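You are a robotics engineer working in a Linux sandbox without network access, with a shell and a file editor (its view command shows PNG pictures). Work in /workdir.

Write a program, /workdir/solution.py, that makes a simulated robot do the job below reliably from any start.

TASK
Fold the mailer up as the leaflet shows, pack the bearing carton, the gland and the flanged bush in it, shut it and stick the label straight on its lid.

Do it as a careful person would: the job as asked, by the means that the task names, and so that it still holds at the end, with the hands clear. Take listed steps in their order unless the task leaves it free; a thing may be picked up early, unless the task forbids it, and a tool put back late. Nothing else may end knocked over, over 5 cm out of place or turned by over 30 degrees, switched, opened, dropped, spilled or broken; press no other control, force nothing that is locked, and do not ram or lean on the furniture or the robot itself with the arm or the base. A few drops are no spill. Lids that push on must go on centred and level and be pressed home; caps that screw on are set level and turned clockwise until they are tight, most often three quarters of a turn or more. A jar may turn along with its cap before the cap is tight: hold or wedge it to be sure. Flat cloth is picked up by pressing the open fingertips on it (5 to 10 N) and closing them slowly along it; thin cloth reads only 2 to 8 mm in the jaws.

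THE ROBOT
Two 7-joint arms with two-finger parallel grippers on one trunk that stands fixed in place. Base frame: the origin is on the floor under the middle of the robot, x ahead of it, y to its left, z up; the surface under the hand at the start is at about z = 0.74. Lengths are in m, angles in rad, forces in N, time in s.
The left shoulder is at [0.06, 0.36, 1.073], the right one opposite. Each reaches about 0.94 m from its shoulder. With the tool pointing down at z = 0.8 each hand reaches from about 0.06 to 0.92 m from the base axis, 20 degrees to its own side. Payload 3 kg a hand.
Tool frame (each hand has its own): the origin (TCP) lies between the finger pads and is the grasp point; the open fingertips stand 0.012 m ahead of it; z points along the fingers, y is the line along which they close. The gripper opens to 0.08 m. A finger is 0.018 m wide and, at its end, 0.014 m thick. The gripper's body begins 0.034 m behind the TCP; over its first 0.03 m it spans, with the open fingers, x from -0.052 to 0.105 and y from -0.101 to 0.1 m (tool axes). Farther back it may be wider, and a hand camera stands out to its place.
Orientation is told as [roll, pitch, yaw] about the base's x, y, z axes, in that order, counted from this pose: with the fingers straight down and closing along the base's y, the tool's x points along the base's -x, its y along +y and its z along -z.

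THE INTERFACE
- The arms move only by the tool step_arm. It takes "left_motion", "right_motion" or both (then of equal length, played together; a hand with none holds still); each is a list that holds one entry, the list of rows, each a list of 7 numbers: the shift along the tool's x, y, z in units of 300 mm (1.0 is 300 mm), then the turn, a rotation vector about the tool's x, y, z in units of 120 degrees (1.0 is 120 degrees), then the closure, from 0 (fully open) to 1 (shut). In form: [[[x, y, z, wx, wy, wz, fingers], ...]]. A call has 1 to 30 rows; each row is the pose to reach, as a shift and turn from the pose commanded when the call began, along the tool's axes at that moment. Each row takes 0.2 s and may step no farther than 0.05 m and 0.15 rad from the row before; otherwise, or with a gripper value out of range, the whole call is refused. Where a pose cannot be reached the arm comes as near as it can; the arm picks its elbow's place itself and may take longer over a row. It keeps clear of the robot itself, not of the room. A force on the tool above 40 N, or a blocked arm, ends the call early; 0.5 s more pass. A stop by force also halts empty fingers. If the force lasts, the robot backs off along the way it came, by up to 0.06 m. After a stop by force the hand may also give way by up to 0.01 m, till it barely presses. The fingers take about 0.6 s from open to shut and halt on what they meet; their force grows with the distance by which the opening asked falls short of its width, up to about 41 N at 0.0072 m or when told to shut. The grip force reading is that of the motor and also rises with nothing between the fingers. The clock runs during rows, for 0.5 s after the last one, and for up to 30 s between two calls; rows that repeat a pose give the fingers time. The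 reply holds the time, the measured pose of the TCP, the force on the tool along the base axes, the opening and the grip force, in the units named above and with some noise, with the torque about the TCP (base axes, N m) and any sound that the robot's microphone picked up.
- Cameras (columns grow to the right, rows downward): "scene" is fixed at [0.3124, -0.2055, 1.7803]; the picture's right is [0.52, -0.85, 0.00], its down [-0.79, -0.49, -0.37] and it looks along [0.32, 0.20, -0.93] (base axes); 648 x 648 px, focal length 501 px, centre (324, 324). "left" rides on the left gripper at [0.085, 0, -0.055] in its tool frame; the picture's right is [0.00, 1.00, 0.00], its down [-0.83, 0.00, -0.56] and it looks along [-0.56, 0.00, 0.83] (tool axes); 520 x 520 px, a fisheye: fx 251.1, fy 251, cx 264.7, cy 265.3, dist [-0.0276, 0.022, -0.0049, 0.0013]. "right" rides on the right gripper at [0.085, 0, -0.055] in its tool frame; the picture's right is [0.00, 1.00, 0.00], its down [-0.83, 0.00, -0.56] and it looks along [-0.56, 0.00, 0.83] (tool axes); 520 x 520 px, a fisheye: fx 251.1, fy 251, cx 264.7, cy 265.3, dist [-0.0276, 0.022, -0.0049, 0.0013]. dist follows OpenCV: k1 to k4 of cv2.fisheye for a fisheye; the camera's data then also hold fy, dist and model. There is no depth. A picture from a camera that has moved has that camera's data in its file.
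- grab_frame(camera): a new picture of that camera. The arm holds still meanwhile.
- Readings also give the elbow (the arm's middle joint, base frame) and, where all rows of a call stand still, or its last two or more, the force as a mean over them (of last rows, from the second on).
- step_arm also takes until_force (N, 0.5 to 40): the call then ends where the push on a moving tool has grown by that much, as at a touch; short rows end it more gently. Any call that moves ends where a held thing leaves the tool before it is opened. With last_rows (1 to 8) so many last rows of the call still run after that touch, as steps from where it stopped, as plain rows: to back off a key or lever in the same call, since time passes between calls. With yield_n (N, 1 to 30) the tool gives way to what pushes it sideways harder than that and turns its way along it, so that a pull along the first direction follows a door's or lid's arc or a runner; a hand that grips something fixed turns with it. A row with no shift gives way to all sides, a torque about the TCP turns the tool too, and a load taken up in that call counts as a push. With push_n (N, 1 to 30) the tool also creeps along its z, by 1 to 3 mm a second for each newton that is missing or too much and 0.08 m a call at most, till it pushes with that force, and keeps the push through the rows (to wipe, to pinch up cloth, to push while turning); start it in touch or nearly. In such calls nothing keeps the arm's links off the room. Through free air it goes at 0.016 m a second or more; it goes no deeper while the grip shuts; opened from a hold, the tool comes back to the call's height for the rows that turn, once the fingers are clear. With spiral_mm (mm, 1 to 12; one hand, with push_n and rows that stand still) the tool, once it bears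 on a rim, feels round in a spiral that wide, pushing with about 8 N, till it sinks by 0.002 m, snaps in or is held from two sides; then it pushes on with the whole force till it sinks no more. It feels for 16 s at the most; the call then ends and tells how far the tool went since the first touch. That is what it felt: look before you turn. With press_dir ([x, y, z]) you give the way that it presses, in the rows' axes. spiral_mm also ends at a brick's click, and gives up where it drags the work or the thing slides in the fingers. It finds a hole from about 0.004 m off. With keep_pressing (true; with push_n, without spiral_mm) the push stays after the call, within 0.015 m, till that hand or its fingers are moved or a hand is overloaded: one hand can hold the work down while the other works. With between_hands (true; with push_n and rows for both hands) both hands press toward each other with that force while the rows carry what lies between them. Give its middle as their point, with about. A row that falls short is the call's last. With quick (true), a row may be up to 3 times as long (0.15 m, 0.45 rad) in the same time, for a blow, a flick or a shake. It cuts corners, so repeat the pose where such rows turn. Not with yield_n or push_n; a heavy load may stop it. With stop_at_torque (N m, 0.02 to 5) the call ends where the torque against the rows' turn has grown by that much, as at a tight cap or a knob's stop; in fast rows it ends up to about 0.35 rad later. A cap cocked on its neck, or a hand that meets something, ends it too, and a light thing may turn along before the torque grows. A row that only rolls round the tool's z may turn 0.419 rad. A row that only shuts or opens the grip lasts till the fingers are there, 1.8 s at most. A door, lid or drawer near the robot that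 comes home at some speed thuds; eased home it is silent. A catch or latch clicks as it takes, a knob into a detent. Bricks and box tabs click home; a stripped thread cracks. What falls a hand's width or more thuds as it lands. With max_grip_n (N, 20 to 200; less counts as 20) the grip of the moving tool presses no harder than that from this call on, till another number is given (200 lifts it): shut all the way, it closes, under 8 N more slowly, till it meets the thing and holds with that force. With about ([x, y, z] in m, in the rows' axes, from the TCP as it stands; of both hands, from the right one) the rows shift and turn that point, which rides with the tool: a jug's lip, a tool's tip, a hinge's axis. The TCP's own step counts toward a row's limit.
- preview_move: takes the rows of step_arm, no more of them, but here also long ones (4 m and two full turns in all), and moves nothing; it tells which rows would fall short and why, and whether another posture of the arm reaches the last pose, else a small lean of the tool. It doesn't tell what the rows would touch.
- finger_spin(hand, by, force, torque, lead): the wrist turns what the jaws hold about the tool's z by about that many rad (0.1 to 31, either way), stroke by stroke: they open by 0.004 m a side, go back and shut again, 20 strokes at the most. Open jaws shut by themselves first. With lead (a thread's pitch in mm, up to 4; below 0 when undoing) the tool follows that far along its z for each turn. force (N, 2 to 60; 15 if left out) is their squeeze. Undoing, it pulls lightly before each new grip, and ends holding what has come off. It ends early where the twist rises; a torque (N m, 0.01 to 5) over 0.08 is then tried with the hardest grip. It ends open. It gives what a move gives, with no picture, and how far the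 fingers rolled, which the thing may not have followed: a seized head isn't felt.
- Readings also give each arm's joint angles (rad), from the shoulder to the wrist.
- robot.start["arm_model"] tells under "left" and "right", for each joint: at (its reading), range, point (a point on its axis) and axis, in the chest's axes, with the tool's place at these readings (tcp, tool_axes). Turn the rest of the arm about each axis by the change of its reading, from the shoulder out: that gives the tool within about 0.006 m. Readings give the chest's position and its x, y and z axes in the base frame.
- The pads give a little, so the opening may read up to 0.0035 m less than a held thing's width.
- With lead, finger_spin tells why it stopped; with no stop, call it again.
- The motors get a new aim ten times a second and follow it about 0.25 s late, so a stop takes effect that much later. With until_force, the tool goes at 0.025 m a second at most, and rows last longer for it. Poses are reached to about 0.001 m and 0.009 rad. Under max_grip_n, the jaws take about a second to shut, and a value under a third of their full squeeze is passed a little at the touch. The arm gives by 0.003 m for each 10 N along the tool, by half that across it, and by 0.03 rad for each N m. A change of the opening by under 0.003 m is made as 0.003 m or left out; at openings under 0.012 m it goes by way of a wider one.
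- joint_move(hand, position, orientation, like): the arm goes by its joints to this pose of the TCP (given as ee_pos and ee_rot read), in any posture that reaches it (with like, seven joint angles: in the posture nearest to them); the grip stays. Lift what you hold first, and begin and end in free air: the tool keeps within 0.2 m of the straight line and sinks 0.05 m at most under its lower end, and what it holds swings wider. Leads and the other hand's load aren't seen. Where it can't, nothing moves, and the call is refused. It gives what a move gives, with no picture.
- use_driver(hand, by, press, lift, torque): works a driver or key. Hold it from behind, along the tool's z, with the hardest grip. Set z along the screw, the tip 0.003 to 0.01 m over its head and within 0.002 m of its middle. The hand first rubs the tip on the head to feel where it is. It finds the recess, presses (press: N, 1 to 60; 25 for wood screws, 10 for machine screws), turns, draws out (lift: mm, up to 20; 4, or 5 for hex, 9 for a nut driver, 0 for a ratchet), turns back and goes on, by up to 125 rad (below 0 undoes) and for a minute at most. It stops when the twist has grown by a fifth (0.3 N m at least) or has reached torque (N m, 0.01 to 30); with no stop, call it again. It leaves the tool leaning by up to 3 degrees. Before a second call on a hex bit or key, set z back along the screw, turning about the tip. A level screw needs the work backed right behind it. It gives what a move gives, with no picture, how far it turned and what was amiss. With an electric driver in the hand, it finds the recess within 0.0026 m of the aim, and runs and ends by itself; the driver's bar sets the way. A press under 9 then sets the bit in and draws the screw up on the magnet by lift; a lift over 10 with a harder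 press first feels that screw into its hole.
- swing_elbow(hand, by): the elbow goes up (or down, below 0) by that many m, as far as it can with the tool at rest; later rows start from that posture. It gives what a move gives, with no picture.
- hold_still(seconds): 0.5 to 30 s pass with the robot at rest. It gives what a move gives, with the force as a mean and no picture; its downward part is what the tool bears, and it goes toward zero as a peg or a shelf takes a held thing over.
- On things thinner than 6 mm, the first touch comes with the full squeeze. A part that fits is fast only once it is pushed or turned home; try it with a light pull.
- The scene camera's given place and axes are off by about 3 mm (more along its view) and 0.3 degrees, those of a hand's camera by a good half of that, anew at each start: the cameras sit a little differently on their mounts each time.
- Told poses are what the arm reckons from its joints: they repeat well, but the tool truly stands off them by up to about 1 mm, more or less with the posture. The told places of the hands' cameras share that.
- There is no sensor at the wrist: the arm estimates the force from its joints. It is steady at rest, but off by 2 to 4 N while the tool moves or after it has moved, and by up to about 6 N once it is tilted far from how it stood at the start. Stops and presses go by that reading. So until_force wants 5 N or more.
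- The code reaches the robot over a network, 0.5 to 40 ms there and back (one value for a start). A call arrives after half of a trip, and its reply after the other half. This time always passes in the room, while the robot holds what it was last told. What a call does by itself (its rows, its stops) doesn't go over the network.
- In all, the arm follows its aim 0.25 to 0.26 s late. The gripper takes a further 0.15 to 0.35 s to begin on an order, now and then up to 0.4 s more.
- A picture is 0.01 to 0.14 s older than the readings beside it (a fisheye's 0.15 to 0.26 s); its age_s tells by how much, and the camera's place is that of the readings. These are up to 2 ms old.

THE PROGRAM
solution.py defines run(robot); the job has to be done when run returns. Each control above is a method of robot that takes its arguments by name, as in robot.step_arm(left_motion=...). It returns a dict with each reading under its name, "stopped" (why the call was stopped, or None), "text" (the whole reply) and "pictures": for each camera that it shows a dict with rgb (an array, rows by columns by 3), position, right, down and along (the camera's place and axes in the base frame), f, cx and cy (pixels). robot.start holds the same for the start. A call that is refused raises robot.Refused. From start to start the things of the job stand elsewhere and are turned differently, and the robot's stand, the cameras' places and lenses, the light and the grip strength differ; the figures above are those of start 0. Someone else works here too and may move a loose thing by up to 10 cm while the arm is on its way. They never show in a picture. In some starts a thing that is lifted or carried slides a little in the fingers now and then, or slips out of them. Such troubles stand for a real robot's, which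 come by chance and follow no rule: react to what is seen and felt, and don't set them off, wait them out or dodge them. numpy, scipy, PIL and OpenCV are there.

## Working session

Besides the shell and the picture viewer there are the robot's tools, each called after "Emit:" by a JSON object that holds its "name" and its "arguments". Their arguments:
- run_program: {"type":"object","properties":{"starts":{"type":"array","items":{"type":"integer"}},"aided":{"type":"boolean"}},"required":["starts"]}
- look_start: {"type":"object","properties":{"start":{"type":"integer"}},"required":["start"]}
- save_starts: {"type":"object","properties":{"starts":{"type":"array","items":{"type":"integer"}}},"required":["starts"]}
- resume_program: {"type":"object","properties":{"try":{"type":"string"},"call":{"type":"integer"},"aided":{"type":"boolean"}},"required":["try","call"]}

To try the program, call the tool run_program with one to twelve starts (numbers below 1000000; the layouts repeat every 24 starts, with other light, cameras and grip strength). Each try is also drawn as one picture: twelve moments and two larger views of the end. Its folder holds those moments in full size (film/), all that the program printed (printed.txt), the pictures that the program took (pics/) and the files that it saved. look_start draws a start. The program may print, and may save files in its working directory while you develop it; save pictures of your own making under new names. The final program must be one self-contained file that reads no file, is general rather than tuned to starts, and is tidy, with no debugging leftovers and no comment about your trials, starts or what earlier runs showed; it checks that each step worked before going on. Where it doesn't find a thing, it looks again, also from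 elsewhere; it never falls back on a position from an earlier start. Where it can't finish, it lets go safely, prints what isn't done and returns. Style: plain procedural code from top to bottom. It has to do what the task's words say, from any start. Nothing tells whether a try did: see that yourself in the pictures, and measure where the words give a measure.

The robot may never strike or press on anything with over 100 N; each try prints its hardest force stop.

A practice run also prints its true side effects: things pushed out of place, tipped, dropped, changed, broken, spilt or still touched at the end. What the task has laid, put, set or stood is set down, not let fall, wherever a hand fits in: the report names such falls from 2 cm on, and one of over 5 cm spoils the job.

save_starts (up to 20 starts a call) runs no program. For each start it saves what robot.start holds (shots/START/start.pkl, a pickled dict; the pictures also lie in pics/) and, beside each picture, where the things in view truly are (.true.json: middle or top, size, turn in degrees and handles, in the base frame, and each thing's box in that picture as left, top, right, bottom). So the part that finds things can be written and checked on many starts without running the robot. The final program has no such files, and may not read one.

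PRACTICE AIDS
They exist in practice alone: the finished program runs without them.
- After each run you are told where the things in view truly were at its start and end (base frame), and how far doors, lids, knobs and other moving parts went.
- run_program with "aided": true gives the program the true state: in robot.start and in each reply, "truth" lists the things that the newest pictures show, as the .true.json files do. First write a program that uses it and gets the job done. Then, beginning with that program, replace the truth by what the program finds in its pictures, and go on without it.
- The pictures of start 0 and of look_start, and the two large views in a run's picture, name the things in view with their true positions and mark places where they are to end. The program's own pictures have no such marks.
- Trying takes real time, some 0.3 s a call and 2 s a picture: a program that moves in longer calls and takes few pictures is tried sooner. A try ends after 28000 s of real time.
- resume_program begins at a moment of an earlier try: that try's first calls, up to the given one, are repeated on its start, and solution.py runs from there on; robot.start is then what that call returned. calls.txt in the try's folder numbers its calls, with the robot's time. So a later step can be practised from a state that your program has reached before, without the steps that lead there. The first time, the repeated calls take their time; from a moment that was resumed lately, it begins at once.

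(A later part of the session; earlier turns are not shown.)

```bash
cd /workdir && cat src/a_see.py
```

```text
# ---------------------------------------------------------------- seeing

MOUNT_SPREAD = np.array([1.8, 1.8, 2.2, 0.2, 0.2, 0.2])     # mm and degrees that a camera may sit off its told place
WINDOW = np.ones((7, 7), np.uint8)


def sorted_picture(hand, picture):
    """The picture with its pixels sorted by colour. The table's wood sets the white balance.

    Only broad wood counts as table, since the card's cut edges have the same colour.
    """
    red, green, blue = cv2.split(cv2.GaussianBlur(picture['rgb'].astype(np.float32), (0, 0), 0.7))
    rows, columns = np.indices(red.shape) - np.array([picture['cy'], picture['cx']])[:, None, None]
    usable = (np.hypot(rows, columns) < 272) & (rows < 168 - 0.0011 * columns ** 2)
    tint, flush = (blue - red) / (blue + red + 12), (red - green) / (red + green + 12)
    light = (red + green + blue) / 3
    brown = usable & (tint < -0.15) & (tint > -0.42) & (flush < 0.2) & (light > 50)
    tint, flush, light = tint - np.median(tint[brown]) - 0.28, flush - np.median(flush[brown]) + 0.1, light / np.median(light[brown])
    grey, wood = usable & (np.abs(tint) < 0.15), usable & (np.abs(tint + 0.29) < 0.12) & (flush < 0.2)
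    return dict(picture, hand=hand, yellow=-tint - flush - 0.18, light=light, blueness=blue - red, blue=usable & (tint > 0.22),
                wood=wood, table=cv2.morphologyEx(np.uint8(wood), cv2.MORPH_OPEN, WINDOW) > 0,
                white=grey & (light > 1.25), dark=grey & (light < 0.85))


def take_pictures(*hands):
    note(S['robot'].hold_still(seconds=0.5))
    return [sorted_picture(hand, note(S['robot'].grab_frame(camera=hand))['pictures'][hand]) for hand in hands]


def project(picture, positions, mount=None):
    """The pixels of positions in a fisheye picture."""
    mount = S['mount'][picture['hand']] if mount is None else mount
    axes = np.array([picture['right'], picture['down'], picture['along']])
    seen = ((positions - picture['position']) @ axes.T - mount[:3] / 1000) @ turn(mount[3:], 1)
    aside = np.hypot(seen[..., 0], seen[..., 1]) + 1e-9
    angle = np.minimum(np.arctan2(aside, seen[..., 2]), 1.6)
    bent = angle * np.polyval([*picture['dist'][::-1], 1], angle ** 2)
    return seen[..., :2] * (bent / aside)[..., None] * (picture['f'], picture['fy']) + (picture['cx'], picture['cy'])


def sample(image, pixels):
    """An image's values at a two-dimensional array of pixels."""
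    return cv2.remap(np.asarray(image, np.float32), np.asarray(pixels, np.float32), None, cv2.INTER_LINEAR)


def covered(picture, faces):
    mask = np.zeros(picture['light'].shape, np.uint8)
    for face in faces:
        cv2.fillPoly(mask, [np.round(face * 8).astype(np.int32)], 1, shift=3)
    return mask


def edge_image(signal, inside, outside):
    """An image that falls through zero where the inside colour gives way to the outside one."""
    near = cv2.dilate(inside.astype(np.uint8), WINDOW) & cv2.dilate(outside.astype(np.uint8), WINDOW)
    return np.where(near, signal - (cv2.dilate(signal, WINDOW) + cv2.erode(signal, WINDOW)) / 2, np.nan)


def edge_offsets(picture, edges, faces, reach):
    """For the points round some faces: the way out, and how many pixels that way the edge is seen (inf where it is not)."""
    points = np.vstack(faces)
    tangents = np.vstack([(np.roll(face, -1, 0) - np.roll(face, 1, 0)) * np.copysign(1, cv2.contourArea(face.astype(np.float32), True))
                          for face in faces])
    normals = tangents[:, ::-1] * (1, -1) / (np.linalg.norm(tangents, axis=1, keepdims=True) + 1e-9)
    steps = np.arange(-reach, reach + 0.1, 0.5)
    profile = sample(edges, points[:, None] + steps[:, None] * normals[:, None])
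    on_rim = sample(covered(picture, faces), points[:, None] + np.array([[2.5], [5]]) * normals[:, None]).max(axis=1) < 0.3
    falling = (profile[:, :-1] > 0) & (profile[:, 1:] < 0) & on_rim[:, None]
    crossings = np.where(falling, steps[:-1] + 0.5 * profile[:, :-1] / np.maximum(-np.diff(profile), 1e-9), np.inf)
    return normals, crossings[np.arange(len(points)), np.abs(crossings).argmin(axis=1)]


def fit_edges(pictures, edge_images, draw, guess, spread, reaches=(14, 10, 7, 5, 4, 3, 3)):
    """The values, near the guess, for which the faces that `draw` gives for each picture end at that picture's edges."""
    def points(change):
        return np.vstack([np.vstack(faces) for faces in draw(guess + change * spread)])
    change = np.zeros(len(guess))
    for reach in reaches:
        found = [edge_offsets(*entry, reach) for entry in zip(pictures, edge_images, draw(guess + change * spread))]
        normals, offsets = (np.concatenate(part) for part in zip(*found))
        seen, now = np.isfinite(offsets), points(change)
        slopes = np.column_stack([((points(change + step) - now) * normals).sum(axis=1)[seen] * 100 for step in np.eye(len(guess)) / 100])
        weights = 0.4 / (1 + (4 * offsets[seen] / reach) ** 2)
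        change += np.linalg.solve(slopes.T * weights @ slopes + np.eye(len(guess)), slopes.T * weights @ offsets[seen] - change)
    return guess + change * spread


def best_frame(pictures, marks, around, reach, turns, stride):
    """The frame, within `reach` m and `turns` degrees of another, at which the marks (points, colour) best show their colours."""
    step = np.array([stride, stride, 10])
    span = np.ceil([reach, reach, turns] / step)
    ballots = [(picture, np.float32(picture[colour] * 1.0 - picture['wood']), points) for picture in pictures for points, colour in marks]
    for _ in range(3):
        xs, ys, yaws = (middle + size * np.arange(-count, count + 1) for middle, size, count in zip(around, step, span))
        shifts = np.array([(x, y, 0) for x in xs for y in ys])
        votes = np.array([sum(sample(image, project(picture, shifts[:, None] + place((0, 0, yaw), points))).sum(axis=1)
                              for picture, image, points in ballots) for yaw in yaws])
        yaw, shift = np.unravel_index(votes.argmax(), votes.shape)
        around, step, span = (*shifts[shift, :2], yaws[yaw]), step / 3, (3, 3, 3)
    return around


# ---------------------------------------------------------------- seeing the mailer

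MID = 1.5           # mm, half the card's thickness
# Each panel of the flat blank: the panel that it hangs on, and its corners (mm), counter-clockwise from its crease.
MIDDLE_PANELS = {
    'floor': (None, [(-98.3, -59), (98.3, -59), (98.3, 59), (-98.3, 59)]),
    'front wall': ('floor', [(95, -59), (-95, -59), (-95, -123.5), (-11, -123.5), (-7, -114), (7, -114), (11, -123.5), (95, -123.5)]),
    'back wall': ('floor', [(-95, 59), (95, 59), (95, 124.1), (-95, 124.1)]),
    'lid': ('back wall', [(-87, 124.1), (87, 124.1), (87, 238.7), (-87, 238.7)]),
    'tuck': ('lid', [(-82.5, 238.7), (82.5, 238.7), (82.5, 279), (77, 291.5), (64, 297), (-64, 297), (-77, 291.5), (-82.5, 279)])}
SIDE_PANELS = {
    'front ear': ('front wall', [(94.9, -61), (94.9, -120), (125, -120), (149.5, -106), (149.5, -61)]),
    'back ear': ('back wall', [(94.9, 120), (94.9, 61), (149.5, 61), (149.5, 106), (125, 120)]),
    'outer wall': ('floor', [(98.3, 59.5), (98.3, -59.5), (163.3, -59.5), (163.3, 59.5)]),
    'wall top': ('outer wall', [(163.3, 55.5), (163.3, -55.5), (170, -55.5), (170, 55.5)]),
    'inner wall': ('wall top', [(170, 55.5), (170, -55.5), (232.5, -52.5), (232.5, 52.5)]),
    'wing': ('lid', [(87, 232), (87, 127), (105, 133), (120, 146), (142, 175), (142, 211.5)])}


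def dense(polygon, spacing):
    corners = np.asarray(polygon, float)
    rim = np.vstack([np.linspace(a, b, max(1, int(np.ceil(np.linalg.norm(b - a) / spacing))), endpoint=False)
                     for a, b in zip(corners, np.roll(corners, -1, axis=0))])
    return np.column_stack([rim, np.zeros(len(rim))])


def all_panels():
    """For each panel: the one that it hangs on, a point of its crease, the crease's direction and the panel's rim."""
    outlines = dict(MIDDLE_PANELS)
    for hand in HANDS:
        for name, (parent, corners) in SIDE_PANELS.items():
            own = corners if hand == 'right' else [(-x, y) for x, y in corners[1::-1] + corners[:1:-1]]
            outlines[hand + ' ' + name] = (parent if parent in MIDDLE_PANELS else hand + ' ' + parent, own)
    rims = {name: (parent, dense(corners, 6) + UP * MID) for name, (parent, corners) in outlines.items()}
    return {name: (parent, rim[0], (rim[1] - rim[0]) / np.linalg.norm(rim[1] - rim[0]), rim) for name, (parent, rim) in rims.items()}


PANELS = all_panels()
OUTLINE = np.vstack([rim for *_, rim in PANELS.values()])[::4]


def folded(angles):
    """Each panel's rim and normal in the mailer's frame, for the angles of the creases that are not flat."""
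    poses = {None: (np.eye(3), np.zeros(3))}
    for name, (parent, pivot, axis, _) in PANELS.items():
        rotation, shift = poses[parent]
        fold = turn(axis, angles[name]) if name in angles else np.eye(3)
        poses[name] = (rotation @ fold, shift + rotation @ (pivot - fold @ pivot))
    return [(rim @ poses[name][0].T + poses[name][1], poses[name][0][:, 2]) for name, (*_, rim) in PANELS.items()]


def mailer_faces(picture, frame, angles, mount=None):
    """The panels' faces that are turned to the camera, in pixels."""
    eye = local(frame, picture['position'])
    faces = [rim + normal * MID * np.clip((eye - rim[0]) @ normal / 10, -1, 1) for rim, normal in folded(angles)]
    return np.split(project(picture, place(frame, np.vstack(faces)), mount), np.cumsum([len(face) for face in faces[:-1]]))


def card_edges(pictures):
    return [edge_image(picture['blueness'], cv2.dilate(np.uint8(picture['blue']), WINDOW, iterations=2), picture['table']) for picture in pictures]


def search_mailer(pictures, angles, around, reach, turns):
    points = np.vstack([(rim + share * (rim.mean(axis=0) - rim))[::7] for rim, _ in folded(angles) for share in (0.08, 0.55)])
    return best_frame(pictures, [(points, 'blue')], around, reach, turns, 0.024)


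def fit_mailer(pictures, frame, angles):
    """The mailer's frame and the angles of its folded creases."""
    def draw(values):
        return [mailer_faces(picture, values[:3], dict(zip(angles, values[3:]))) for picture in pictures]
    values = fit_edges(pictures, card_edges(pictures), draw, np.array([*frame, *angles.values()], float), np.array([0.01, 0.01, 4] + [3] * len(angles)))
    return tuple(values[:3]), dict(zip(angles, values[3:]))


def fit_cameras(pictures, frame):
    """Finds how the hands' cameras really sit, from views of the flat blank. Returns its frame."""
    def draw(values):
        return [mailer_faces(picture, values[:3], {}, values[3:].reshape(2, 6)[HANDS.index(picture['hand'])]) for picture in pictures]
    values = fit_edges(pictures, card_edges(pictures), draw, np.r_[frame, np.zeros(12)], np.r_[0.01, 0.01, 4, MOUNT_SPREAD, MOUNT_SPREAD])
    S['mount'] = dict(zip(HANDS, values[3:].reshape(2, 6)))
    return tuple(values[:3])


def misfit(pictures, frame, angles):
    """The share of the mailer's picture in which the table shows instead, or card where the table should."""
    wrong = right = 0
    for picture in pictures:
        mask = covered(picture, mailer_faces(picture, frame, angles))
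        flat = covered(picture, mailer_faces(picture, frame, {}))
        wrong += (picture['table'] & (cv2.erode(mask, WINDOW) > 0)).sum() + (picture['blue'] & (flat > cv2.dilate(mask, WINDOW))).sum()
        right += (picture['blue'] & (mask > 0)).sum()
    return (wrong + 30) / (wrong + right + 30)


# ---------------------------------------------------------------- seeing the table, the parts and the label

MAP_CELL = 2.0      # mm
MAP = np.stack(np.meshgrid(np.arange(0.1, 1.1, MAP_CELL / 1000), np.arange(-0.8, 0.8, MAP_CELL / 1000), [TABLE], indexing='ij'), -1)[:, :, 0]
PART_HEIGHT = {'bearing carton': 10, 'gland': 13, 'flanged bush': 18}     # mm, of what marks a part in a picture
PART_CORNERS = {'bearing carton': 4, 'gland': 6, 'flanged bush': 0}
FEEDER_TOP = 75.3
FEEDER_SIDE = (0.57, -0.42, -90.0)      # the middle of the table's right half
FEEDER_OUTLINE = dense([(-60, -17), (-30, -42), (30, -42), (60, -17), (60, 101), (-60, 101)], 200)
LABEL_OUTLINE = dense([(-30, -40), (30, -40), (30, 40), (-30, 40)], 4)


def map_cells(positions):
    cells = np.clip(np.round((positions[..., :2] - MAP[0, 0, :2]) * 1000 / MAP_CELL).astype(int), 0, np.array(MAP.shape[:2]) - 1)
    return cells[..., 0], cells[..., 1]


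def paint(image, positions, value):
    cv2.fillConvexPoly(image, cv2.convexHull(np.column_stack(map_cells(positions)[::-1]).astype(np.int32)), value)


def map_table(pictures, frame, label):
    """The table's front edge, and for each cell of the map how far (mm) it lies from the feeder, the leaflet and the table's other rims."""
    seen = np.uint8(sum(sample(picture['wood'], project(picture, MAP)) for picture in pictures) > 0.5)
    front = int(np.median(cv2.erode(seen, WINDOW)[:, np.abs(MAP[0, :, 1]) < 0.5].argmax(axis=0))) - 3
    paint(seen, place(frame, OUTLINE), 1)
    pieces = cv2.connectedComponents(cv2.morphologyEx(seen, cv2.MORPH_OPEN, WINDOW))[1]
    _, holes, sizes, _ = cv2.connectedComponentsWithStats(np.uint8(pieces != pieces[map_cells(place(frame, (0, 0, 0)))]))
    free = np.uint8((holes == 0) | (sizes[holes, cv2.CC_STAT_AREA] * MAP_CELL ** 2 < 7000))
    free[:front + 12] = 1
    paint(free, place(label, FEEDER_OUTLINE), 0)
    return MAP[front, 0, 0], MAP_CELL * (cv2.distanceTransform(free, cv2.DIST_L2, 5) - cv2.distanceTransform(1 - free, cv2.DIST_L2, 5))


def free_room(positions):
    return S['room'][map_cells(positions)].min()


def find_part(picture, name):
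    """How well the best place in a picture looks like the part (about 1), and its frame."""
    pixels = project(picture, MAP + UP * PART_HEIGHT[name] / 1000)
    yellow, light = sample(picture['yellow'], pixels), sample(picture['light'], pixels)
    blue = sample(cv2.dilate(picture['blue'].astype(np.uint8), WINDOW[:5, :5]), pixels)
    strange = np.clip(1 - blue - sample(picture['wood'], pixels), 0, 1)
    pale = np.clip(-(yellow + 0.03) / 0.07, 0, 1) * (1 - blue)
    across, along = np.mgrid[-30:31, -30:31] * MAP_CELL

    def ring(image, inner, outer, corners=0):
        zone = np.clip(np.minimum(np.hypot(across, along) - inner, outer - np.hypot(across, along)) / MAP_CELL + 0.5, 0, 1)
        return cv2.filter2D(image, -1, zone * np.cos(corners * np.arctan2(along, across)) / zone.sum())
    if name == 'bearing carton':
        score = 1.1 * ring(pale, -2, 28) - 2 * ring(strange, 48, 56)
    elif name == 'gland':
        score = 1.2 * (ring(pale, 12, 19) - ring(pale, -2, 9)) - 2 * ring(strange, 32, 40)
    else:
        shade = 1 - ring(light, -2, 9) / (ring(light, 11, 16) + ring(light, 24, 34) + 0.01) * 2
        score = 2 * shade - 2 * ring(np.maximum(pale, blue), -2, 18) - 2 * ring(strange, 32, 40)
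    score = np.where((S['room'] > 15) & (MAP[..., 0] > S['edge']), score, 0)
    peak = np.unravel_index(score.argmax(), score.shape)
    near = np.linalg.norm(MAP - MAP[peak], axis=-1) < 0.012
    middle = np.average(MAP[near], axis=0, weights=np.maximum(score[near] - score[peak] + 0.12, 0))
    corners = PART_CORNERS[name]
    if not corners:
        return score[peak], (*middle[:2], 0.0)
    headings, radii = np.arange(0, 360, 5), np.linspace(0.9, 1.1, 5) * (30 if corners == 4 else 19.5)
    around = middle + (radii[:, None, None] * np.array([heading(a) for a in headings]) + UP * PART_HEIGHT[name]) / 1000
    wave = -sample(np.maximum(picture['yellow'], -0.14), project(picture, around)).sum(axis=0) @ np.exp(1j * corners * np.radians(headings))
    return score[peak], (*middle[:2], np.angle(wave, deg=True) / corners + (45 if corners == 4 else 0))


def share_of(pictures, colour, frame, points):
    return max(sample(picture[colour], project(picture, place(frame, points)[None])).mean() for picture in pictures)


def fit_label(pictures, frame, top, reaches):
    """How well the label shows (about 1) near a frame at a height, and its own frame."""
    edges = [edge_image(picture['light'], picture['white'], ~picture['white']) for picture in pictures]
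    frame = tuple(fit_edges(pictures, edges, lambda values: [[project(picture, place(values, LABEL_OUTLINE + UP * top))] for picture in pictures],
                            np.array(frame), np.array([0.01, 0.01, 5]), reaches))
    return share_of(pictures, 'white', frame, 0.88 * LABEL_OUTLINE + UP * top), frame


def find_label(pictures, around, reach):
    """How well the label shows on its feeder (about 1), and its frame. The feeder lies toward its Y."""
    label = np.vstack([LABEL_OUTLINE[::2] * share for share in (0.88, 0.4)]) + UP * FEEDER_TOP
    feeder = np.array([(x, y, FEEDER_TOP) for x in range(-51, 52, 17) for y in range(0, 91, 15) if abs(x) > 40 or y > 50])
    frame = best_frame(pictures, [(label, 'white'), (feeder, 'dark')], around, reach, 60, 0.009)
    score, frame = fit_label(pictures, frame, FEEDER_TOP, (5, 4, 3, 2, 2))
    return min(score, share_of(pictures, 'dark', frame, feeder)), frame


# ---------------------------------------------------------------- looking

BASE = (0.0, 0.0, 0.0)
GOOD_FIT = 0.02


def look_pose(frame, hand, shift=(0, 0, 0)):
    """The hand high beside the mailer, with its camera over the front wall."""
    return tip_pose(frame, np.add((SIDE[hand] * 180, -25, 220), shift), -90, gap=80)


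def rest_pose(hand):
    return tip_pose(BASE, (480, -SIDE[hand] * 430, 230), 180, gap=80)


def square_to_robot(frame):
    return max(0.44, frame[0]), frame[1], -90.0


def apart(a, b):
    """By how many mm two frames differ, at 150 mm from their middle."""
    return 1000 * np.hypot(a[0] - b[0], a[1] - b[1]) + 150 * abs(np.radians(wrap(a[2] - b[2])))


def see_mailer(hands, *folds):
    """Finds the mailer, from where the hands are or else from elsewhere, and notes which of these sets of new folds it shows."""
    options = [{**S['folds'], **fold} for fold in folds or [{}]]
    for shift in (None, (0, 0, 40), (0, 30, 80)):
        if shift:
            travel_both({hand: (*look_pose(square_to_robot(S['frame']), hand, shift)[:2], None) for hand in hands}, 260)
        pictures = take_pictures(*hands)
        for moved in (False, True):
            fits = [fit_mailer(pictures, search_mailer(pictures, angles, S['frame'], 0.14, 40) if moved else S['frame'], angles) for angles in options]
            misfits = [misfit(pictures, *fit) + 0.001 * rank for rank, fit in enumerate(fits)]
            best = np.argmin(misfits); vet(pictures, *fits[best], options, misfits)
            if misfits[best] < GOOD_FIT:
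                S.update(frame=fits[best][0], angles=fits[best][1], folds=options[best])
                return S['frame']
    raise Trouble('the mailer does not look as it should')


def has_moved(*hands):
    return apart(S['frame'], see_mailer(hands)) > 7


def look(hand, *folds, shift=(0, 0, 0)):
    travel(hand, look_pose(S['frame'], hand, shift), 200)
    return see_mailer([hand], *folds)


def angle_of(crease):
    return S['angles'].get(crease, 0)


def see_part(name, pictures=()):
    """Finds a part in the pictures at hand, or else looks for it from high over the table. Returns its frame."""
    for spot in (None, (470, 330, 280), (600, 330, 280), (470, 160, 300)):
        if spot:
            travel('left', tip_pose(BASE, spot, 180, gap=80), 290)
            pictures = take_pictures('left')
        score, frame = max([find_part(picture, name) for picture in pictures] + [(0, BASE)]); vet_part(pictures, name, score, frame)
        if score > 0.6:
            S['parts'][name] = frame
            return frame
    raise Trouble('the %s was not found' % name)


def see_label(pictures, around, reach):
    for spot in (None, (520, -400, 290), (680, -400, 290)):
        if spot:
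            travel('right', tip_pose(BASE, spot, 180, gap=80), 290)
            pictures, around, reach = take_pictures('right'), FEEDER_SIDE, 0.24
        score, frame = find_label(pictures, around, reach); vet_label(pictures, score, frame)
        if score > 0.8:
            S['label'] = frame
            return frame
    raise Trouble('the label was not found')


def survey():
    """Looks the table over from both sides and from above the blank."""
    for _ in range(3):
        S.update(mount={hand: np.zeros(6) for hand in HANDS}, folds={}, angles={}, parts={})
        travel_both({hand: tip_pose(BASE, (490, -SIDE[hand] * 380, 320), -90 * SIDE[hand], 90 * SIDE[hand], 12, gap=80) for hand in HANDS}, 330)
        pictures = take_pictures(*HANDS)
        frame = search_mailer(pictures, {}, (0.5, -0.05, 0), 0.24, 180)
        travel_both({hand: look_pose(square_to_robot(frame), hand) for hand in HANDS}, 230)
        pictures += take_pictures(*HANDS)
        S['frame'] = fit_cameras(pictures, search_mailer(pictures, {}, frame, 0.05, 180)); vet(pictures, S['frame'], {}, [{}], [0])
        if max(misfit(pictures[:2], S['frame'], {}), misfit(pictures[2:], S['frame'], {})) < GOOD_FIT:
            break
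    else:
        raise Trouble('the flat mailer was not found')
    S['edge'], S['room'] = map_table(pictures, S['frame'], see_label(pictures[1::2], FEEDER_SIDE, 0.24))
    for name in PART_HEIGHT:
        see_part(name, pictures[::2])
```

```bash
cd /workdir && cat src/b_carry.py
```

```text
# ---------------------------------------------------------------- the flat blank and its surroundings

TURN_POINT = np.array([0.0, 55.0, 0.0])     # middle of the smallest circle round the blank
TRUNK_EDGE = 0.17
PART_RADIUS = {'bearing carton': 36, 'gland': 21, 'flanged bush': 19}
PART_WIDTH = {'bearing carton': 50, 'gland': 36, 'flanged bush': 38}
PART_PERIOD = {'bearing carton': 90, 'gland': 60, 'flanged bush': 30}
GRASP_HEIGHT = 7.0
HAND_BODY = np.array([(x, y, -0.04) for x in (-0.025, 0.025) for y in (-0.101, 0, 0.101)] + [(0.108, 0, -0.06), (-0.055, 0, -0.06)])


def edge_frame(y):
    """Where the front wall stands out over the table's edge, as far as the robot's stand leaves room for a finger."""
    return S['edge'] + 0.1235 - np.clip(S['edge'] - TRUNK_EDGE - 0.02, 0.008, 0.018), y, -90.0


def at_edge(frame, goal):
    """Whether a finger fits between the table's edge and the robot's stand under the front wall."""
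    x, y, _ = place(frame, (PINCH_X, -123.5, 0))
    return max(TRUNK_EDGE + 0.018, S['edge'] - 0.03) < x < S['edge'] - 0.007 and apart(frame, goal) < 25


def work_frame():
    """Where the blank is folded: front wall toward the robot, clear of the leaflet, with room for a hand beside the feeder."""
    hand_room = [(x, y, 0) for x in (260, 310, 360) for y in range(-140, 141, 35)]

    def cost(spot):
        room = min(free_room(place(spot, np.vstack([OUTLINE, hand_room]))), free_room(place(edge_frame(spot[1]), OUTLINE)))
        return 20 * max(0, 16 - room) + 5000 * max(0, S['edge'] + 0.115 - spot[0]) + 1000 * abs(spot[0] - 0.48) + 700 * spot[1]
    return min([(x, y, -90.0) for x in np.arange(0.34, 0.64, 0.005) for y in np.arange(0.09, 0.24, 0.01)], key=cost)


def frames_between(a, b):
    """Frames from a (left out) to b, in short steps, turning about the blank's middle."""
    p, q = place(a, TURN_POINT), place(b, TURN_POINT)
    count = int(max(1, np.ceil(np.linalg.norm(q - p) / 0.015), np.ceil(abs(b[2] - a[2]) / 4)))
    return [about_middle(p + t * (q - p), a[2] + t * (b[2] - a[2])) for t in np.arange(1, count + 1) / count]


def near(frame, other):
    """The frame, with its yaw counted within half a turn of the other's."""
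    return frame[0], frame[1], other[2] + wrap(frame[2] - other[2])


def about_middle(middle, yaw):
    return (*(middle[:2] - (turn(UP, yaw) @ TURN_POINT)[:2] / 1000), yaw)


def on_table(frame):
    """The frame, moved back if need be so that no flap hangs over the table's edge, where it would catch on its way back."""
    return (frame[0] + max(0, S['edge'] + 0.005 - place(frame, OUTLINE)[:, 0].min()), *frame[1:])


def plan_slide(start, goal):
    """The blank's way to the goal: slide, turn and slide, by the turning place that keeps best clear."""
    end, twist = near(goal, start), wrap(goal[2] - start[2])
    if apart(start, goal) < 45:
        return [start] + frames_between(start, end)
    ways = []
    for dx, dy, share in product((0, 0.04), (0, -0.04, -0.08, -0.16, 0.04, 0.08), (0, 0.3, 0.6)):
        spot = place(goal, TURN_POINT) + (dx, dy, 0)
        stops = [start] + [on_table(frame) for frame in (about_middle(spot, start[2] + share * twist), about_middle(spot, end[2]), end)]
        way = [start] + [on_table(frame) for a, b in zip(stops, stops[1:]) for frame in frames_between(a, b)]
        room = np.array([free_room(place(frame, OUTLINE)) for frame in way])
        tight = np.maximum(0, np.minimum(14, room[0] + 3 * np.arange(len(way))) - room)
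        ways.append(((tight ** 2).sum() / 5 + 0.2 * len(way) + 30 * max(0, dy), way + frames_between(way[-1], end)))
    return min(ways, key=lambda entry: entry[0])[1]


def corner_pose(frame, side, corner, camera, play_mm=4.0, z=0.0):
    """The shut fingertips in an inside corner of the blank: beside the front ear or the back ear, or in the notch beside the lid."""
    wide, deep = (HALF_FINGER, THICK_FINGER) if camera % 180 == 0 else (THICK_FINGER, HALF_FINGER)
    x, y = {'front': (150.2 + wide + play_mm, -59 - deep - play_mm), 'back': (150.2 + wide + play_mm, 59 + deep + play_mm),
            'notch': (93.5 + 2 * deep + wide + 2 * play_mm, 120 + deep + play_mm)}[corner]
    return tip_pose(frame, (side * x, y, z), camera)


def corner_reach(hand, way, side, corner, camera):
    """For how many frames of the way a hand can stay in that corner."""
    first = yaw_of(hand, *corner_pose(way[0], side, corner, camera)[:2]) - way[0][2]
    for count, frame in enumerate(way):
        position, rotation, _ = corner_pose(frame, side, corner, camera)
        if (abs(first + frame[2] - yaw_middle(hand, position)) > 145 or not 0.325 < from_shoulder(hand, position)[0] < 0.86
                or free_room(position + HAND_BODY @ rotation.T) < 8):
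            return count
    return len(way)


def choose_hold(way):
    """The two opposite corners in which the hands can take the blank farthest along its way, and how far that is."""
    holds = []
    for corners, side in product((('back', 'front'), ('front', 'back'), ('notch', 'notch')), (1, -1)):
        hold = {hand: (SIDE[hand] * side, corner) for hand, corner in zip(HANDS, corners)}
        crossed = [corner_pose(frame, *hold['left'], 0)[0][1] - corner_pose(frame, *hold['right'], 0)[0][1] < 0.04 for frame in way]
        count = (crossed + [True]).index(True)
        for hand in HANDS:
            reach, _, camera = max((corner_reach(hand, way, *hold[hand], camera), -abs(wrap(way[0][2] + camera - 180)), camera)
                                   for camera in (0, 90, 180, 270))
            count, hold[hand] = min(count, reach), (*hold[hand], camera)
        holds.append((count, hold))
    return max(holds, key=lambda entry: entry[0])


def slide_stroke(way):
    """Takes the blank along as much of the way as one hold allows, unless it has moved or a fingertip comes down on it."""
    count, hold = choose_hold(way); log('hold', hold, count, len(way))
    check(count > 1, 'the hands have no room to slide the mailer')

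    def poses(frames, play_mm, z):
        return {hand: [corner_pose(frame, *hold[hand], play_mm, z) for frame in frames] for hand in HANDS}
    travel_both({hand: corner_pose(way[0], *hold[hand], 9, 110) for hand in HANDS})
    if has_moved(*HANDS):
        return
    travel_both({hand: corner_pose(way[0], *hold[hand], 9, 10) for hand in HANDS}, 120)
    if not play(poses(way[:1], 9, 0.4), 3) and all(measured(hand)[0][2] - S['aim'][hand][0][2] < 0.0015 for hand in HANDS):
        stop = play(poses(way[:1], 1, 0.4), 3) or play(poses(way[1:count], 1, 0.4), 16, 4.5); st('slid', way[count - 1])
        S['frame'] = min(way, key=lambda frame: sum(np.linalg.norm(corner_pose(frame, *hold[hand])[0] - measured(hand)[0]) for hand in HANDS))
        if not stop:
            play(poses([way[count - 1]], 5, 0.4), 3)
    move_both({hand: [raised(S['aim'][hand], 130)] for hand in HANDS})
    see_mailer(HANDS)


# ---------------------------------------------------------------- the parts

def part_pose(position, z, grasp, gap):
    camera, lean = grasp
    return tip_pose((position[0], position[1], 0), (0, 0, z), camera, camera + 180, lean, gap=gap)


def choose_grasp(name):
    """The heading of the hand's camera, and the lean that a part near the left shoulder calls for."""
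    part = S['parts'][name]
    reach, azimuth = from_shoulder('left', part)

    def lean(camera):
        return max(0, 0.335 - reach) / 0.0036 / max(0.1, cos(camera - azimuth - 180))

    def cost(camera):
        fingers = [part[:2] + heading(camera + side)[:2] * 0.048 for side in (90, -90)]
        near = min([1000 * np.linalg.norm(finger - other[:2]) - PART_RADIUS[key]
                    for finger in fingers for key, other in S['parts'].items() if key != name] + [16])
        position, rotation, _ = part_pose(part, 0, (camera, 0), 0)
        return abs(wrap(camera - azimuth - 180)) / 20 + max(0, lean(camera) - 30) - near - min(10, free_room(position + HAND_BODY @ rotation.T)) / 2
    camera = min((part[2] + turns for turns in range(0, 360, PART_PERIOD[name])), key=cost)
    return camera, min(38, lean(camera))


def holds_part(name):
    return 20 < opening('left') < PART_WIDTH[name] + 8


def pick_part(name):
    """Takes a part from the table with the left hand, after a last look at it. Returns the grasp."""
    for _ in range(6):
        part, grasp = S['parts'][name], choose_grasp(name)
        travel('left', part_pose(part, 65, grasp, 80), 100)
        seen = see_part(name, take_pictures('left'))
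        twist = wrap(seen[2] - part[2], PART_PERIOD[name])
        if np.hypot(seen[0] - part[0], seen[1] - part[1]) > 0.012 or abs(twist) > 12:
            continue
        grasp = (grasp[0] + twist, grasp[1])
        travel('left', part_pose(seen, 26, grasp, 80), 30)
        if not play({'left': [part_pose(seen, GRASP_HEIGHT, grasp, 80)]}, step=4):
            grip('left', 0, 3, max_grip_n=20); st('gripped ' + name, S['frame'], ['left'])
            if holds_part(name):
                return grasp
            let_go('left', 80)
        move('left', raised(S['aim']['left'], 55))
    raise Trouble('the %s could not be taken' % name)


def parking_spot(way, name):
    """None if the part is out of the blank's way and in easy reach, else the nearest free spot that is."""
    cage = [(x, y, 0) for x in (-175, 175) for y in (-90, 90, 140)]
    hand_room = [(x, y, 0) for x in (-260, -300, -340) for y in (-25, 15)] + [(-215, 85, 0), (-260, 85, 0)]
    swept = np.vstack([place(frame, np.vstack([OUTLINE, cage])) for frame in way] + [place(way[-1], hand_room)])[:, :2]

    def clear(spot, margin):
        return (spot[1] > way[-1][1] + 0.22 and from_shoulder('left', spot)[0] > 0.316 + margin / 1000
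                and 1000 * np.linalg.norm(swept - spot, axis=1).min() > PART_RADIUS[name] + margin)
    here = np.array(S['parts'][name][:2])
    if clear(here, 20):
        return None
    spots = [np.array([x, y]) for x in np.arange(S['edge'] + 0.06, 0.82, 0.02) for y in np.arange(0.3, 0.64, 0.02)]
    spots = [spot for spot in spots if free_room(spot) > 50 and free_room(spot + (0.06, 0)) > 50 and from_shoulder('left', spot)[0] < 0.76
             and all(np.linalg.norm(spot - other[:2]) > 0.085 for key, other in S['parts'].items() if key != name) and clear(spot, 34)]
    if not spots:
        raise Trouble('no free spot for the %s' % name)
    return min(spots, key=lambda spot: np.linalg.norm(spot - here))


def park_part(name, spot):
    before = pick_part(name)
    S['parts'][name] = (*spot, 0.0)
    reach, azimuth = from_shoulder('left', spot)
    grasp = (azimuth + 180, before[1])
    travel('left', part_pose(spot, GRASP_HEIGHT + 10, grasp, 0), 42)
    if holds_part(name):
        play({'left': [part_pose(spot, GRASP_HEIGHT + 0.3, grasp, 0)]}, step=2.5); st('parked ' + name, S['frame'], ['left'])
    let_go('left', 80)
    move('left', raised(S['aim']['left'], 60))
    see_part(name, take_pictures('left'))


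def bring_to_edge():
    """Puts aside the parts that lie in the way, and slides the blank till its front wall overhangs the table's edge."""
    goal, lag = edge_frame(S['work'][1]), 0.002; log('edge %.3f' % S['edge'], 'work', np.round(S['work'], 3), 'from', np.round(S['frame'], 3))
    for _ in range(14):
        way = plan_slide(S['frame'], (goal[0] - lag, *goal[1:]))
        for name in PART_HEIGHT:
            spot = parking_spot(way + frames_between(way[-1], near(S['work'], way[-1])), name)
            if spot is not None:
                travel('right', rest_pose('right'), 200)
                park_part(name, spot)
                break
        else:
            if at_edge(S['frame'], goal):
                return
            slide_stroke(way)
            if apart(S['frame'], goal) < 15:
                lag += (place(S['frame'], (PINCH_X, -123.5, 0)) - place(goal, (PINCH_X, -123.5, 0)))[0]
    raise Trouble('the mailer did not come to the edge')
```

```bash
cd /workdir && cat src/c_fold.py
```

```text
# ---------------------------------------------------------------- folding

WALL_HINGE, WALL_HEIGHT = 59.0, 64.5
EAR_HINGE, EAR_LENGTH = 94.9, 55.0
SIDE_HINGE = 98.3
PINCH_X, PINCH_ROLL = 76.0, 10.0
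PINCH_FORCE = 32
LIFT_DEPTH = 17.0
CLAMP_RADIUS = 34.0


def outward(hand):
    return 90 - 90 * SIDE[hand]


def front_pose(frame, hand, point, tilt, roll, gap, offset=(0, 0, 0), twist=0.0):
    """A hand whose fingers close across the front wall: tilted toward the robot, and rolled to its own side.

    The offset (mm: outward, toward the lid, along the fingers) names the place in the hand that lies at the point.
    """
    lean = turn(UP, frame[2] + twist) @ turn((1, 0, 0), tilt) @ turn((0, 1, 0), roll * SIDE[hand])
    return place(frame, point) - lean @ (np.multiply(offset, (SIDE[hand], 1, -1))) / 1000, lean @ turn(UP, outward(hand) + 180) @ DOWN_POSE, gap


def front_point(hand, angle, radius, outside=0.0):
    return (SIDE[hand] * PINCH_X, -WALL_HINGE - radius * cos(angle) - outside * sin(angle), MID + radius * sin(angle) - outside * cos(angle))


def pinch_pose(frame, hand, angle=90, radius=52, gap=0, roll=PINCH_ROLL):
    return front_pose(frame, hand, front_point(hand, angle, radius), 90 - angle, roll, gap)


def tipped(frame, holder, angle, waypoint):
    """A waypoint that goes along when the mailer is tipped about the floor's edge on the holding hand's side."""
    pivot = place(frame, (SIDE[holder] * SIDE_HINGE, 0, 0))
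    tip = turn(heading(frame[2] + 90), SIDE[holder] * angle)
    return pivot + tip @ (waypoint[0] - pivot), tip @ waypoint[1], waypoint[2]


def floor_pose(frame, z):
    return tip_pose(frame, (-50, 20, z), 180, 180, 18, -HALF_FINGER)


def raise_front_wall(frame, hand):
    """The other hand holds the floor down. A finger lifts the front wall where it overhangs the table, takes it and stands it upright."""
    def pushing(angle, tilt, beyond=-0.5, gap=80, back=0):
        return front_pose(frame, hand, front_point(hand, angle, WALL_HEIGHT + beyond, MID), tilt, 0, gap, (0, -gap / 2, TIP - LIFT_DEPTH + back))

    def pinching(angle):
        return pinch_pose(frame, hand, angle, WALL_HEIGHT + TIP - LIFT_DEPTH, roll=0)
    holder = OTHER[hand]
    start = {holder: floor_pose(frame, 18), hand: pushing(0, 17, 5, back=38)}
    travel_both({key: raised(pose, 70) for key, pose in start.items()}, 120)
    check(not has_moved(*HANDS), 'the mailer has moved')
    move_both({key: [pose] for key, pose in start.items()})
    move_both({holder: [floor_pose(frame, 6)], hand: [pushing(0, 17, 4, back=22)]}, step=6)
    move_both({holder: [floor_pose(frame, -3)], hand: [pushing(0, 17, 3.5)]}, step=2.5); st('beside', frame)
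    move(hand, pushing(0, 17, -1), step=2)
    move(hand, pushing(8, 24, -1), pushing(16, 32, -1), pushing(26, 40), step=4, swing=3)
    move(hand, *[pushing(angle, min(40, 90 - angle)) for angle in (34, 42, 50, 55)], step=6)
    move(hand, *[pushing(55, 35, gap=gap) for gap in (68, 56, 44, 32, 20, 8)], *[pinching(55)] * 3, max_grip_n=200); st('pinched', frame)
    check(holds_card(hand), 'the front wall was not caught')
    travel(holder, look_pose(S['work'], holder), 130)
    move(hand, *[pinching(angle) for angle in (62, 70, 80, 90)], step=6); st('upright', frame)


def take_front_wall(hand, radius=52, angle=90):
    """Pinches the front wall, unless the hand has it already. A wall that has sprung back is stood up again."""
    for tries in range(3):
        if holds_card(hand):
            return
        if tries:
            back_off(hand)
            look(hand, {}, {'front wall': 55})
        frame, now = S['frame'], angle if angle_of('front wall') > 80 else angle_of('front wall')
        travel(hand, pinch_pose(frame, hand, now, 90, 30), 120)
        if not (play({hand: [pinch_pose(frame, hand, now, radius + 6, 30)]}, step=12) or play({hand: [pinch_pose(frame, hand, now, radius, 30)]}, step=2)):
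            grip(hand, 0, 3, max_grip_n=PINCH_FORCE)
            move(hand, *[pinch_pose(frame, hand, between, radius) for between in np.linspace(now, angle, 3)[1:]], step=6); st('taken', frame)
            S['folds']['front wall'] = 90
    check(holds_card(hand), 'the front wall is not in the fingers')


def leave_front_wall(hand):
    let_go(hand, 30)
    move(hand, pinch_pose(S['frame'], hand, 90, 120, 30))


def bring_to_work():
    """Slides the blank to the table's edge, raises its front wall there, and draws it back by that wall to where it is folded."""
    S['work'] = work_frame()
    for _ in range(3):
        bring_to_edge()
        attempt(raise_front_wall, S['frame'], 'right')
        if holds_card('right'):
            break
        travel_both({hand: look_pose(S['frame'], hand) for hand in HANDS}, 200)
        see_mailer(HANDS, {}, {'front wall': 25})
    check(holds_card('right'), 'the front wall could not be raised')
    radius = WALL_HEIGHT + TIP - LIFT_DEPTH + 0.5
    for _ in range(3):
        take_front_wall('right', radius)
        move('right', pinch_pose(S['work'], 'right', radius=radius, roll=0), step=20); st('drawn', S['work'])
        S['frame'] = S['work']
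        look('left', {'front wall': 90}, {'front wall': 55})
        if holds_card('right') and apart(S['frame'], S['work']) < 25:
            return
    raise Trouble('the mailer could not be drawn back from the edge')


def fold_front_ear(frame, hand):
    """The shut fingers sweep the upright front wall's ear round, nearly onto the wall; it springs back to square."""
    side = SIDE[hand]

    def sweep(angle, z=40):
        ahead = MID + 9.3 * abs(sin(angle)) + 17 * abs(cos(angle))
        point = (side * (EAR_HINGE + 38 * cos(angle) + ahead * sin(angle)), -WALL_HINGE + 38 * sin(angle) - ahead * cos(angle), z)
        return tip_pose(frame, point, outward(hand), outward(hand), 20)
    travel(hand, sweep(-15, 75), 100)
    move(hand, sweep(-15), *[sweep(angle) for angle in range(0, 166, 15)], sweep(172), sweep(176), sweep(176), step=14); st('swept', frame)
    move(hand, *[sweep(angle) for angle in (160, 140, 120, 100, 80)], sweep(80, 90), step=20); st('rest', frame)


def back_ear_pose(frame, hand, angle, lean, under=0.0, radius=EAR_LENGTH):
    """The shut fingers' inner side touches the flat back wall's ear at a radius, with the tips `under` mm beyond that."""
    reach = radius * cos(angle) + MID * sin(angle) - under * sin(lean)
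    z = MID + radius * sin(angle) - MID * cos(angle) - under * cos(lean)
    return tip_pose(frame, (SIDE[hand] * (EAR_HINGE + reach), 84, z), outward(hand), outward(hand), lean, HALF_FINGER)


def fold_back_ear(frame, hand):
    """The other hand tips the blank so that the fingers get under the back ear, and they fold it right over."""
    holder = OTHER[hand]
    hold = S['aim'][holder]

    def ear(tip, *pose):
        return tipped(frame, holder, tip, back_ear_pose(frame, hand, *pose))

    def holding(tip):
        return raised(tipped(frame, holder, tip, hold), 0 if angle_of(holder + ' front ear') else EAR_LENGTH * sin(tip))
    travel(hand, ear(8, 0, 33, 0, EAR_LENGTH + 30), 100)
    move(holder, holding(8), swing=3); st('tipped', frame)
    move(hand, ear(8, 0, 33, 17, EAR_LENGTH + 12), ear(8, 0, 33, 17, EAR_LENGTH + 1), step=8)
    steps = [(8, 8, 33, 16), (8, 18, 33, 14), (8, 28, 33, 12), (6, 38, 31, 11), (3, 50, 28, 11), (0, 62, 20, 11)]
    move_both({hand: [ear(*step) for step in steps], holder: [holding(step[0]) for step in steps]}, step=8); st('ear up', frame)
    over = [ear(0, angle, 0, 0, EAR_LENGTH - 11) for angle in (90, 105, 120, 135, 150, 162, 171, 176, 176)]
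    move(hand, ear(0, 76, 10, 11), *over, step=12); st('over', frame)
    move(hand, *over[4::-1], ear(0, 80, 0, -30), step=20); st('rest', frame)


def raise_back_wall(frame, hand):
    """The hand swings the back wall up by its standing ear, and the blank gives a little under the pull.

    The other hand then leans the front wall in, so that its body presses the other back ear down and keeps the back wall up.
    """
    holder, start = OTHER[hand], angle_of('back wall')

    def holding(angle, gap=0):
        hinge = WALL_HINGE - np.interp(angle, (start, start + (68 - start) * 0.3, 68, 96), (0, 11, 13, 2))
        point = (SIDE[hand] * EAR_HINGE, hinge + 41 * cos(angle) - 47 * sin(angle), MID + 41 * sin(angle) + 47 * cos(angle))
        return tip_pose(frame, point, -90, -90, np.interp(angle, (68, 96), (-12, 15)), gap=gap, depth=TIP)
    move(holder, pinch_pose(frame, holder, 78, CLAMP_RADIUS), swing=4)
    travel(hand, raised(holding(start, 44), 35), 110)
    move(hand, holding(start, 44), step=12)
    grip(hand, 0, 3, max_grip_n=20); st('ear held', frame)
    check(holds_card(hand), 'the back ear is not in the fingers')
    move(hand, *[holding(angle) for angle in (*np.arange(start + 4, 96, 4), 96, 96, 92, 89)], step=6); st('back up' + walls(frame), frame)
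    clamp = [pinch_pose(frame, holder, angle, CLAMP_RADIUS) for angle in (88, 94.5)]
    move(holder, *clamp, raised(clamp[-1], -5), step=2, swing=1.5); st('clamped' + walls(frame), frame)
    let_go(hand, 30)
    move(hand, raised(S['aim'][hand], 70)); st('off' + walls(frame), frame)


def side_point(outer, top, inner, radius):
    """A point (outward, up) on the underside of a side's inner wall, for the angles of the side's three creases."""
    angle = outer + top + inner
    return (SIDE_HINGE + 65 * cos(outer) + 6.7 * cos(outer + top) + radius * cos(angle) + MID * sin(angle),
            MID + 65 * sin(outer) + 6.7 * sin(outer + top) + radius * sin(angle) - MID * cos(angle))


def side_pose(frame, hand, point, lean, gap, back, depth=0.0):
    return tip_pose(frame, (SIDE[hand] * point[0], -5, point[1]), -90, outward(hand), lean, back, gap, depth)


def raise_side(frame, hand):
    """The other hand tips the mailer so that a finger gets under the side, and it creases the outer wall upright."""
    holder = OTHER[hand]
    hold = S['aim'][holder]

    def pushing(tip, outer, flex, radius=61):
        lean = np.clip(72 - outer, -8, 38) + tip * 0.5
        return tipped(frame, holder, tip, side_pose(frame, hand, side_point(outer, flex, flex, radius), lean, 80, -40, 19))
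    travel(hand, pushing(7, 0, 0, 85), 130)
    move(holder, tipped(frame, holder, 7, hold), swing=3); st('tipped', frame)
    move(hand, pushing(7, 0, 0, 63), step=8); st('under', frame)
    steps = [(7, 2, 2), (4, 6, 6), (0, 14, 8)]
    move_both({hand: [pushing(*step) for step in steps], holder: [tipped(frame, holder, step[0], hold) for step in steps]}, step=7); st('level', frame)
    move(hand, *[pushing(0, outer, 8) for outer in (22, 30, 40, 50, 60, 70, 77, 84)], step=11); st('raised', frame)
    move(hand, *[pushing(0, outer, 2) for outer in (70, 55, 40)], side_pose(frame, hand, (235, 160), 20, 80, -40), step=18); st('rest', frame)


def loosen_clamp(frame, hand):
    """The clamping fingers open a little, so that the front wall leans out of the way of the side's top."""
    move(hand, *[(*raised(S['aim'][hand], -2)[:2], 8)] * 4, step=2); st('loose' + walls(frame), frame)


def rolling_pose(frame, hand, angle):
    """The inner finger's back, and then its pad, on the inner wall that has been rolled over by this angle in all."""
    top = min(angle - 98, 98)
    lean = np.interp(angle, (185, 245), (15, -4))
    point = side_point(90, top, angle - 90 - top, np.interp(angle, (110, 140, 205, 240), (40, 18, 18, 46)))
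    gap = 40 if angle < 175 else (SIDE_HINGE + 2 - point[0] + max(0, (point[1] - 66) * sin(lean))) / cos(lean)
    return side_pose(frame, hand, point, lean, gap, gap / 2 + (THICK_FINGER if angle < 180 - lean else 0))


def squeezing_pose(frame, hand, inner, z, gap=None):
    """The inner fingertip low on the inner wall, the outer finger's root on the outer wall's top."""
    width = max(11, (SIDE_HINGE + MID - inner) * cos(7) + (67 - z) * sin(7))
    return side_pose(frame, hand, (inner, z), -7, width if gap is None else gap, width / 2)


def roll_side(frame, hand):
    """The fingers roll the inner wall over the ears, draw its tabs to their slots, and the palm presses them in till they click."""
    def upright(outer):
        return raised(side_pose(frame, hand, side_point(outer, 4, 4, 61), 15, 40, 20 + THICK_FINGER), -20)

    def palm(z):
        return side_pose(frame, hand, (95.5, z - TIP), 0, 24, 0)
    move(hand, *[side_pose(frame, hand, (215, z), 20, 40, 20 + THICK_FINGER) for z in (140, 80)])
    move(hand, *[upright(outer) for outer in (45, 55, 65, 75, 85, 90)], step=12); st('up', frame)
    move(hand, *[rolling_pose(frame, hand, angle) for angle in (110, 125, 140, 160, 170)], step=8); st('a170' + tab(hand) + walls(frame), frame)
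    way = [rolling_pose(frame, hand, angle) for angle in (180, 190, 200, 215, 230, 240, 247)]
    for _ in range(4):
        drawing = [(79, 22), (82, 22), (85, 22.5), (88, 23), (91, 23), (92, 23, 8), (92, 23, 5), (92, 23, 0), (92, 23, 0)]
        move(hand, *way, *[squeezing_pose(frame, hand, *at) for at in drawing], step=7, max_grip_n=40); st('closed' + tab(hand) + walls(frame), frame)
        move(hand, *[squeezing_pose(frame, hand, 92, z, 0) for z in (23, 23, 15, 15, 15, 22.5)], step=2, max_grip_n=20); st('pushed' + tab(hand) + walls(frame), frame)
        move(hand, *[palm(z) for z in (35, 35, 35, 35, 26, 26, 26, 38)], step=2); st('palm' + tab(hand) + walls(frame), frame)
        if clicks():
            move(hand, raised(S['aim'][hand], 80)); st('off', frame)
            return
        way = []
    raise Trouble('the tabs of the %s side did not click' % hand)


def fold_ears(hand, radius):
    front, back = {hand + ' front ear': 88}, {hand + ' back ear': 88}
    look(hand)
    for _ in range(3):
        take_front_wall(OTHER[hand], radius)
        for ear, step in ((' front ear', fold_front_ear), (' back ear', fold_back_ear)):
            if not angle_of(hand + ear):
                attempt(step, S['frame'], hand)
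        look(hand, {**front, **back}, front, back, {}, shift=(0, 110, 0))
        if angle_of(hand + ' front ear') and angle_of(hand + ' back ear'):
            return
    raise Trouble('the %s ears did not fold' % hand)


def fold_back_wall():
    for _ in range(3):
        take_front_wall('right', CLAMP_RADIUS)
        attempt(raise_back_wall, S['frame'], 'left')
        look('left', *[{'back wall': angle} for angle in (88, 65, 45, 25, 0)])
        if angle_of('back wall') > 78:
            return
        check(angle_of('back wall') < 60, 'the back wall stuck halfway')
    raise Trouble('the back wall did not stay up')


def side_angles(hand, *angles):
    return dict(zip((hand + ' outer wall', hand + ' wall top', hand + ' inner wall'), angles))


def fold_side(hand):
    for _ in range(3):
        attempt(raise_side, S['frame'], hand)
        look(hand, side_angles(hand, 42, 2, 2), side_angles(hand, 20, 2, 2), {})
        if angle_of(hand + ' outer wall') > 25:
            break
    else:
        raise Trouble('the %s side did not rise' % hand)
    if hand == 'left':
        loosen_clamp(S['frame'], 'right')
    roll_side(S['frame'], hand)
    look(hand, side_angles(hand, 90, 90, 90))


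def erect():
    """Folds the blank up to an open box. One hand holds the front wall all the time."""
    take_front_wall('left')
    leave_front_wall('right')
    fold_ears('right', 52)
    take_front_wall('right', CLAMP_RADIUS)
    leave_front_wall('left')
    fold_ears('left', CLAMP_RADIUS)
    fold_back_wall()
    fold_side('left')
    take_front_wall('left', 45, 87.5)
    leave_front_wall('right')
    look('right')
    fold_side('right')
    leave_front_wall('left')
```

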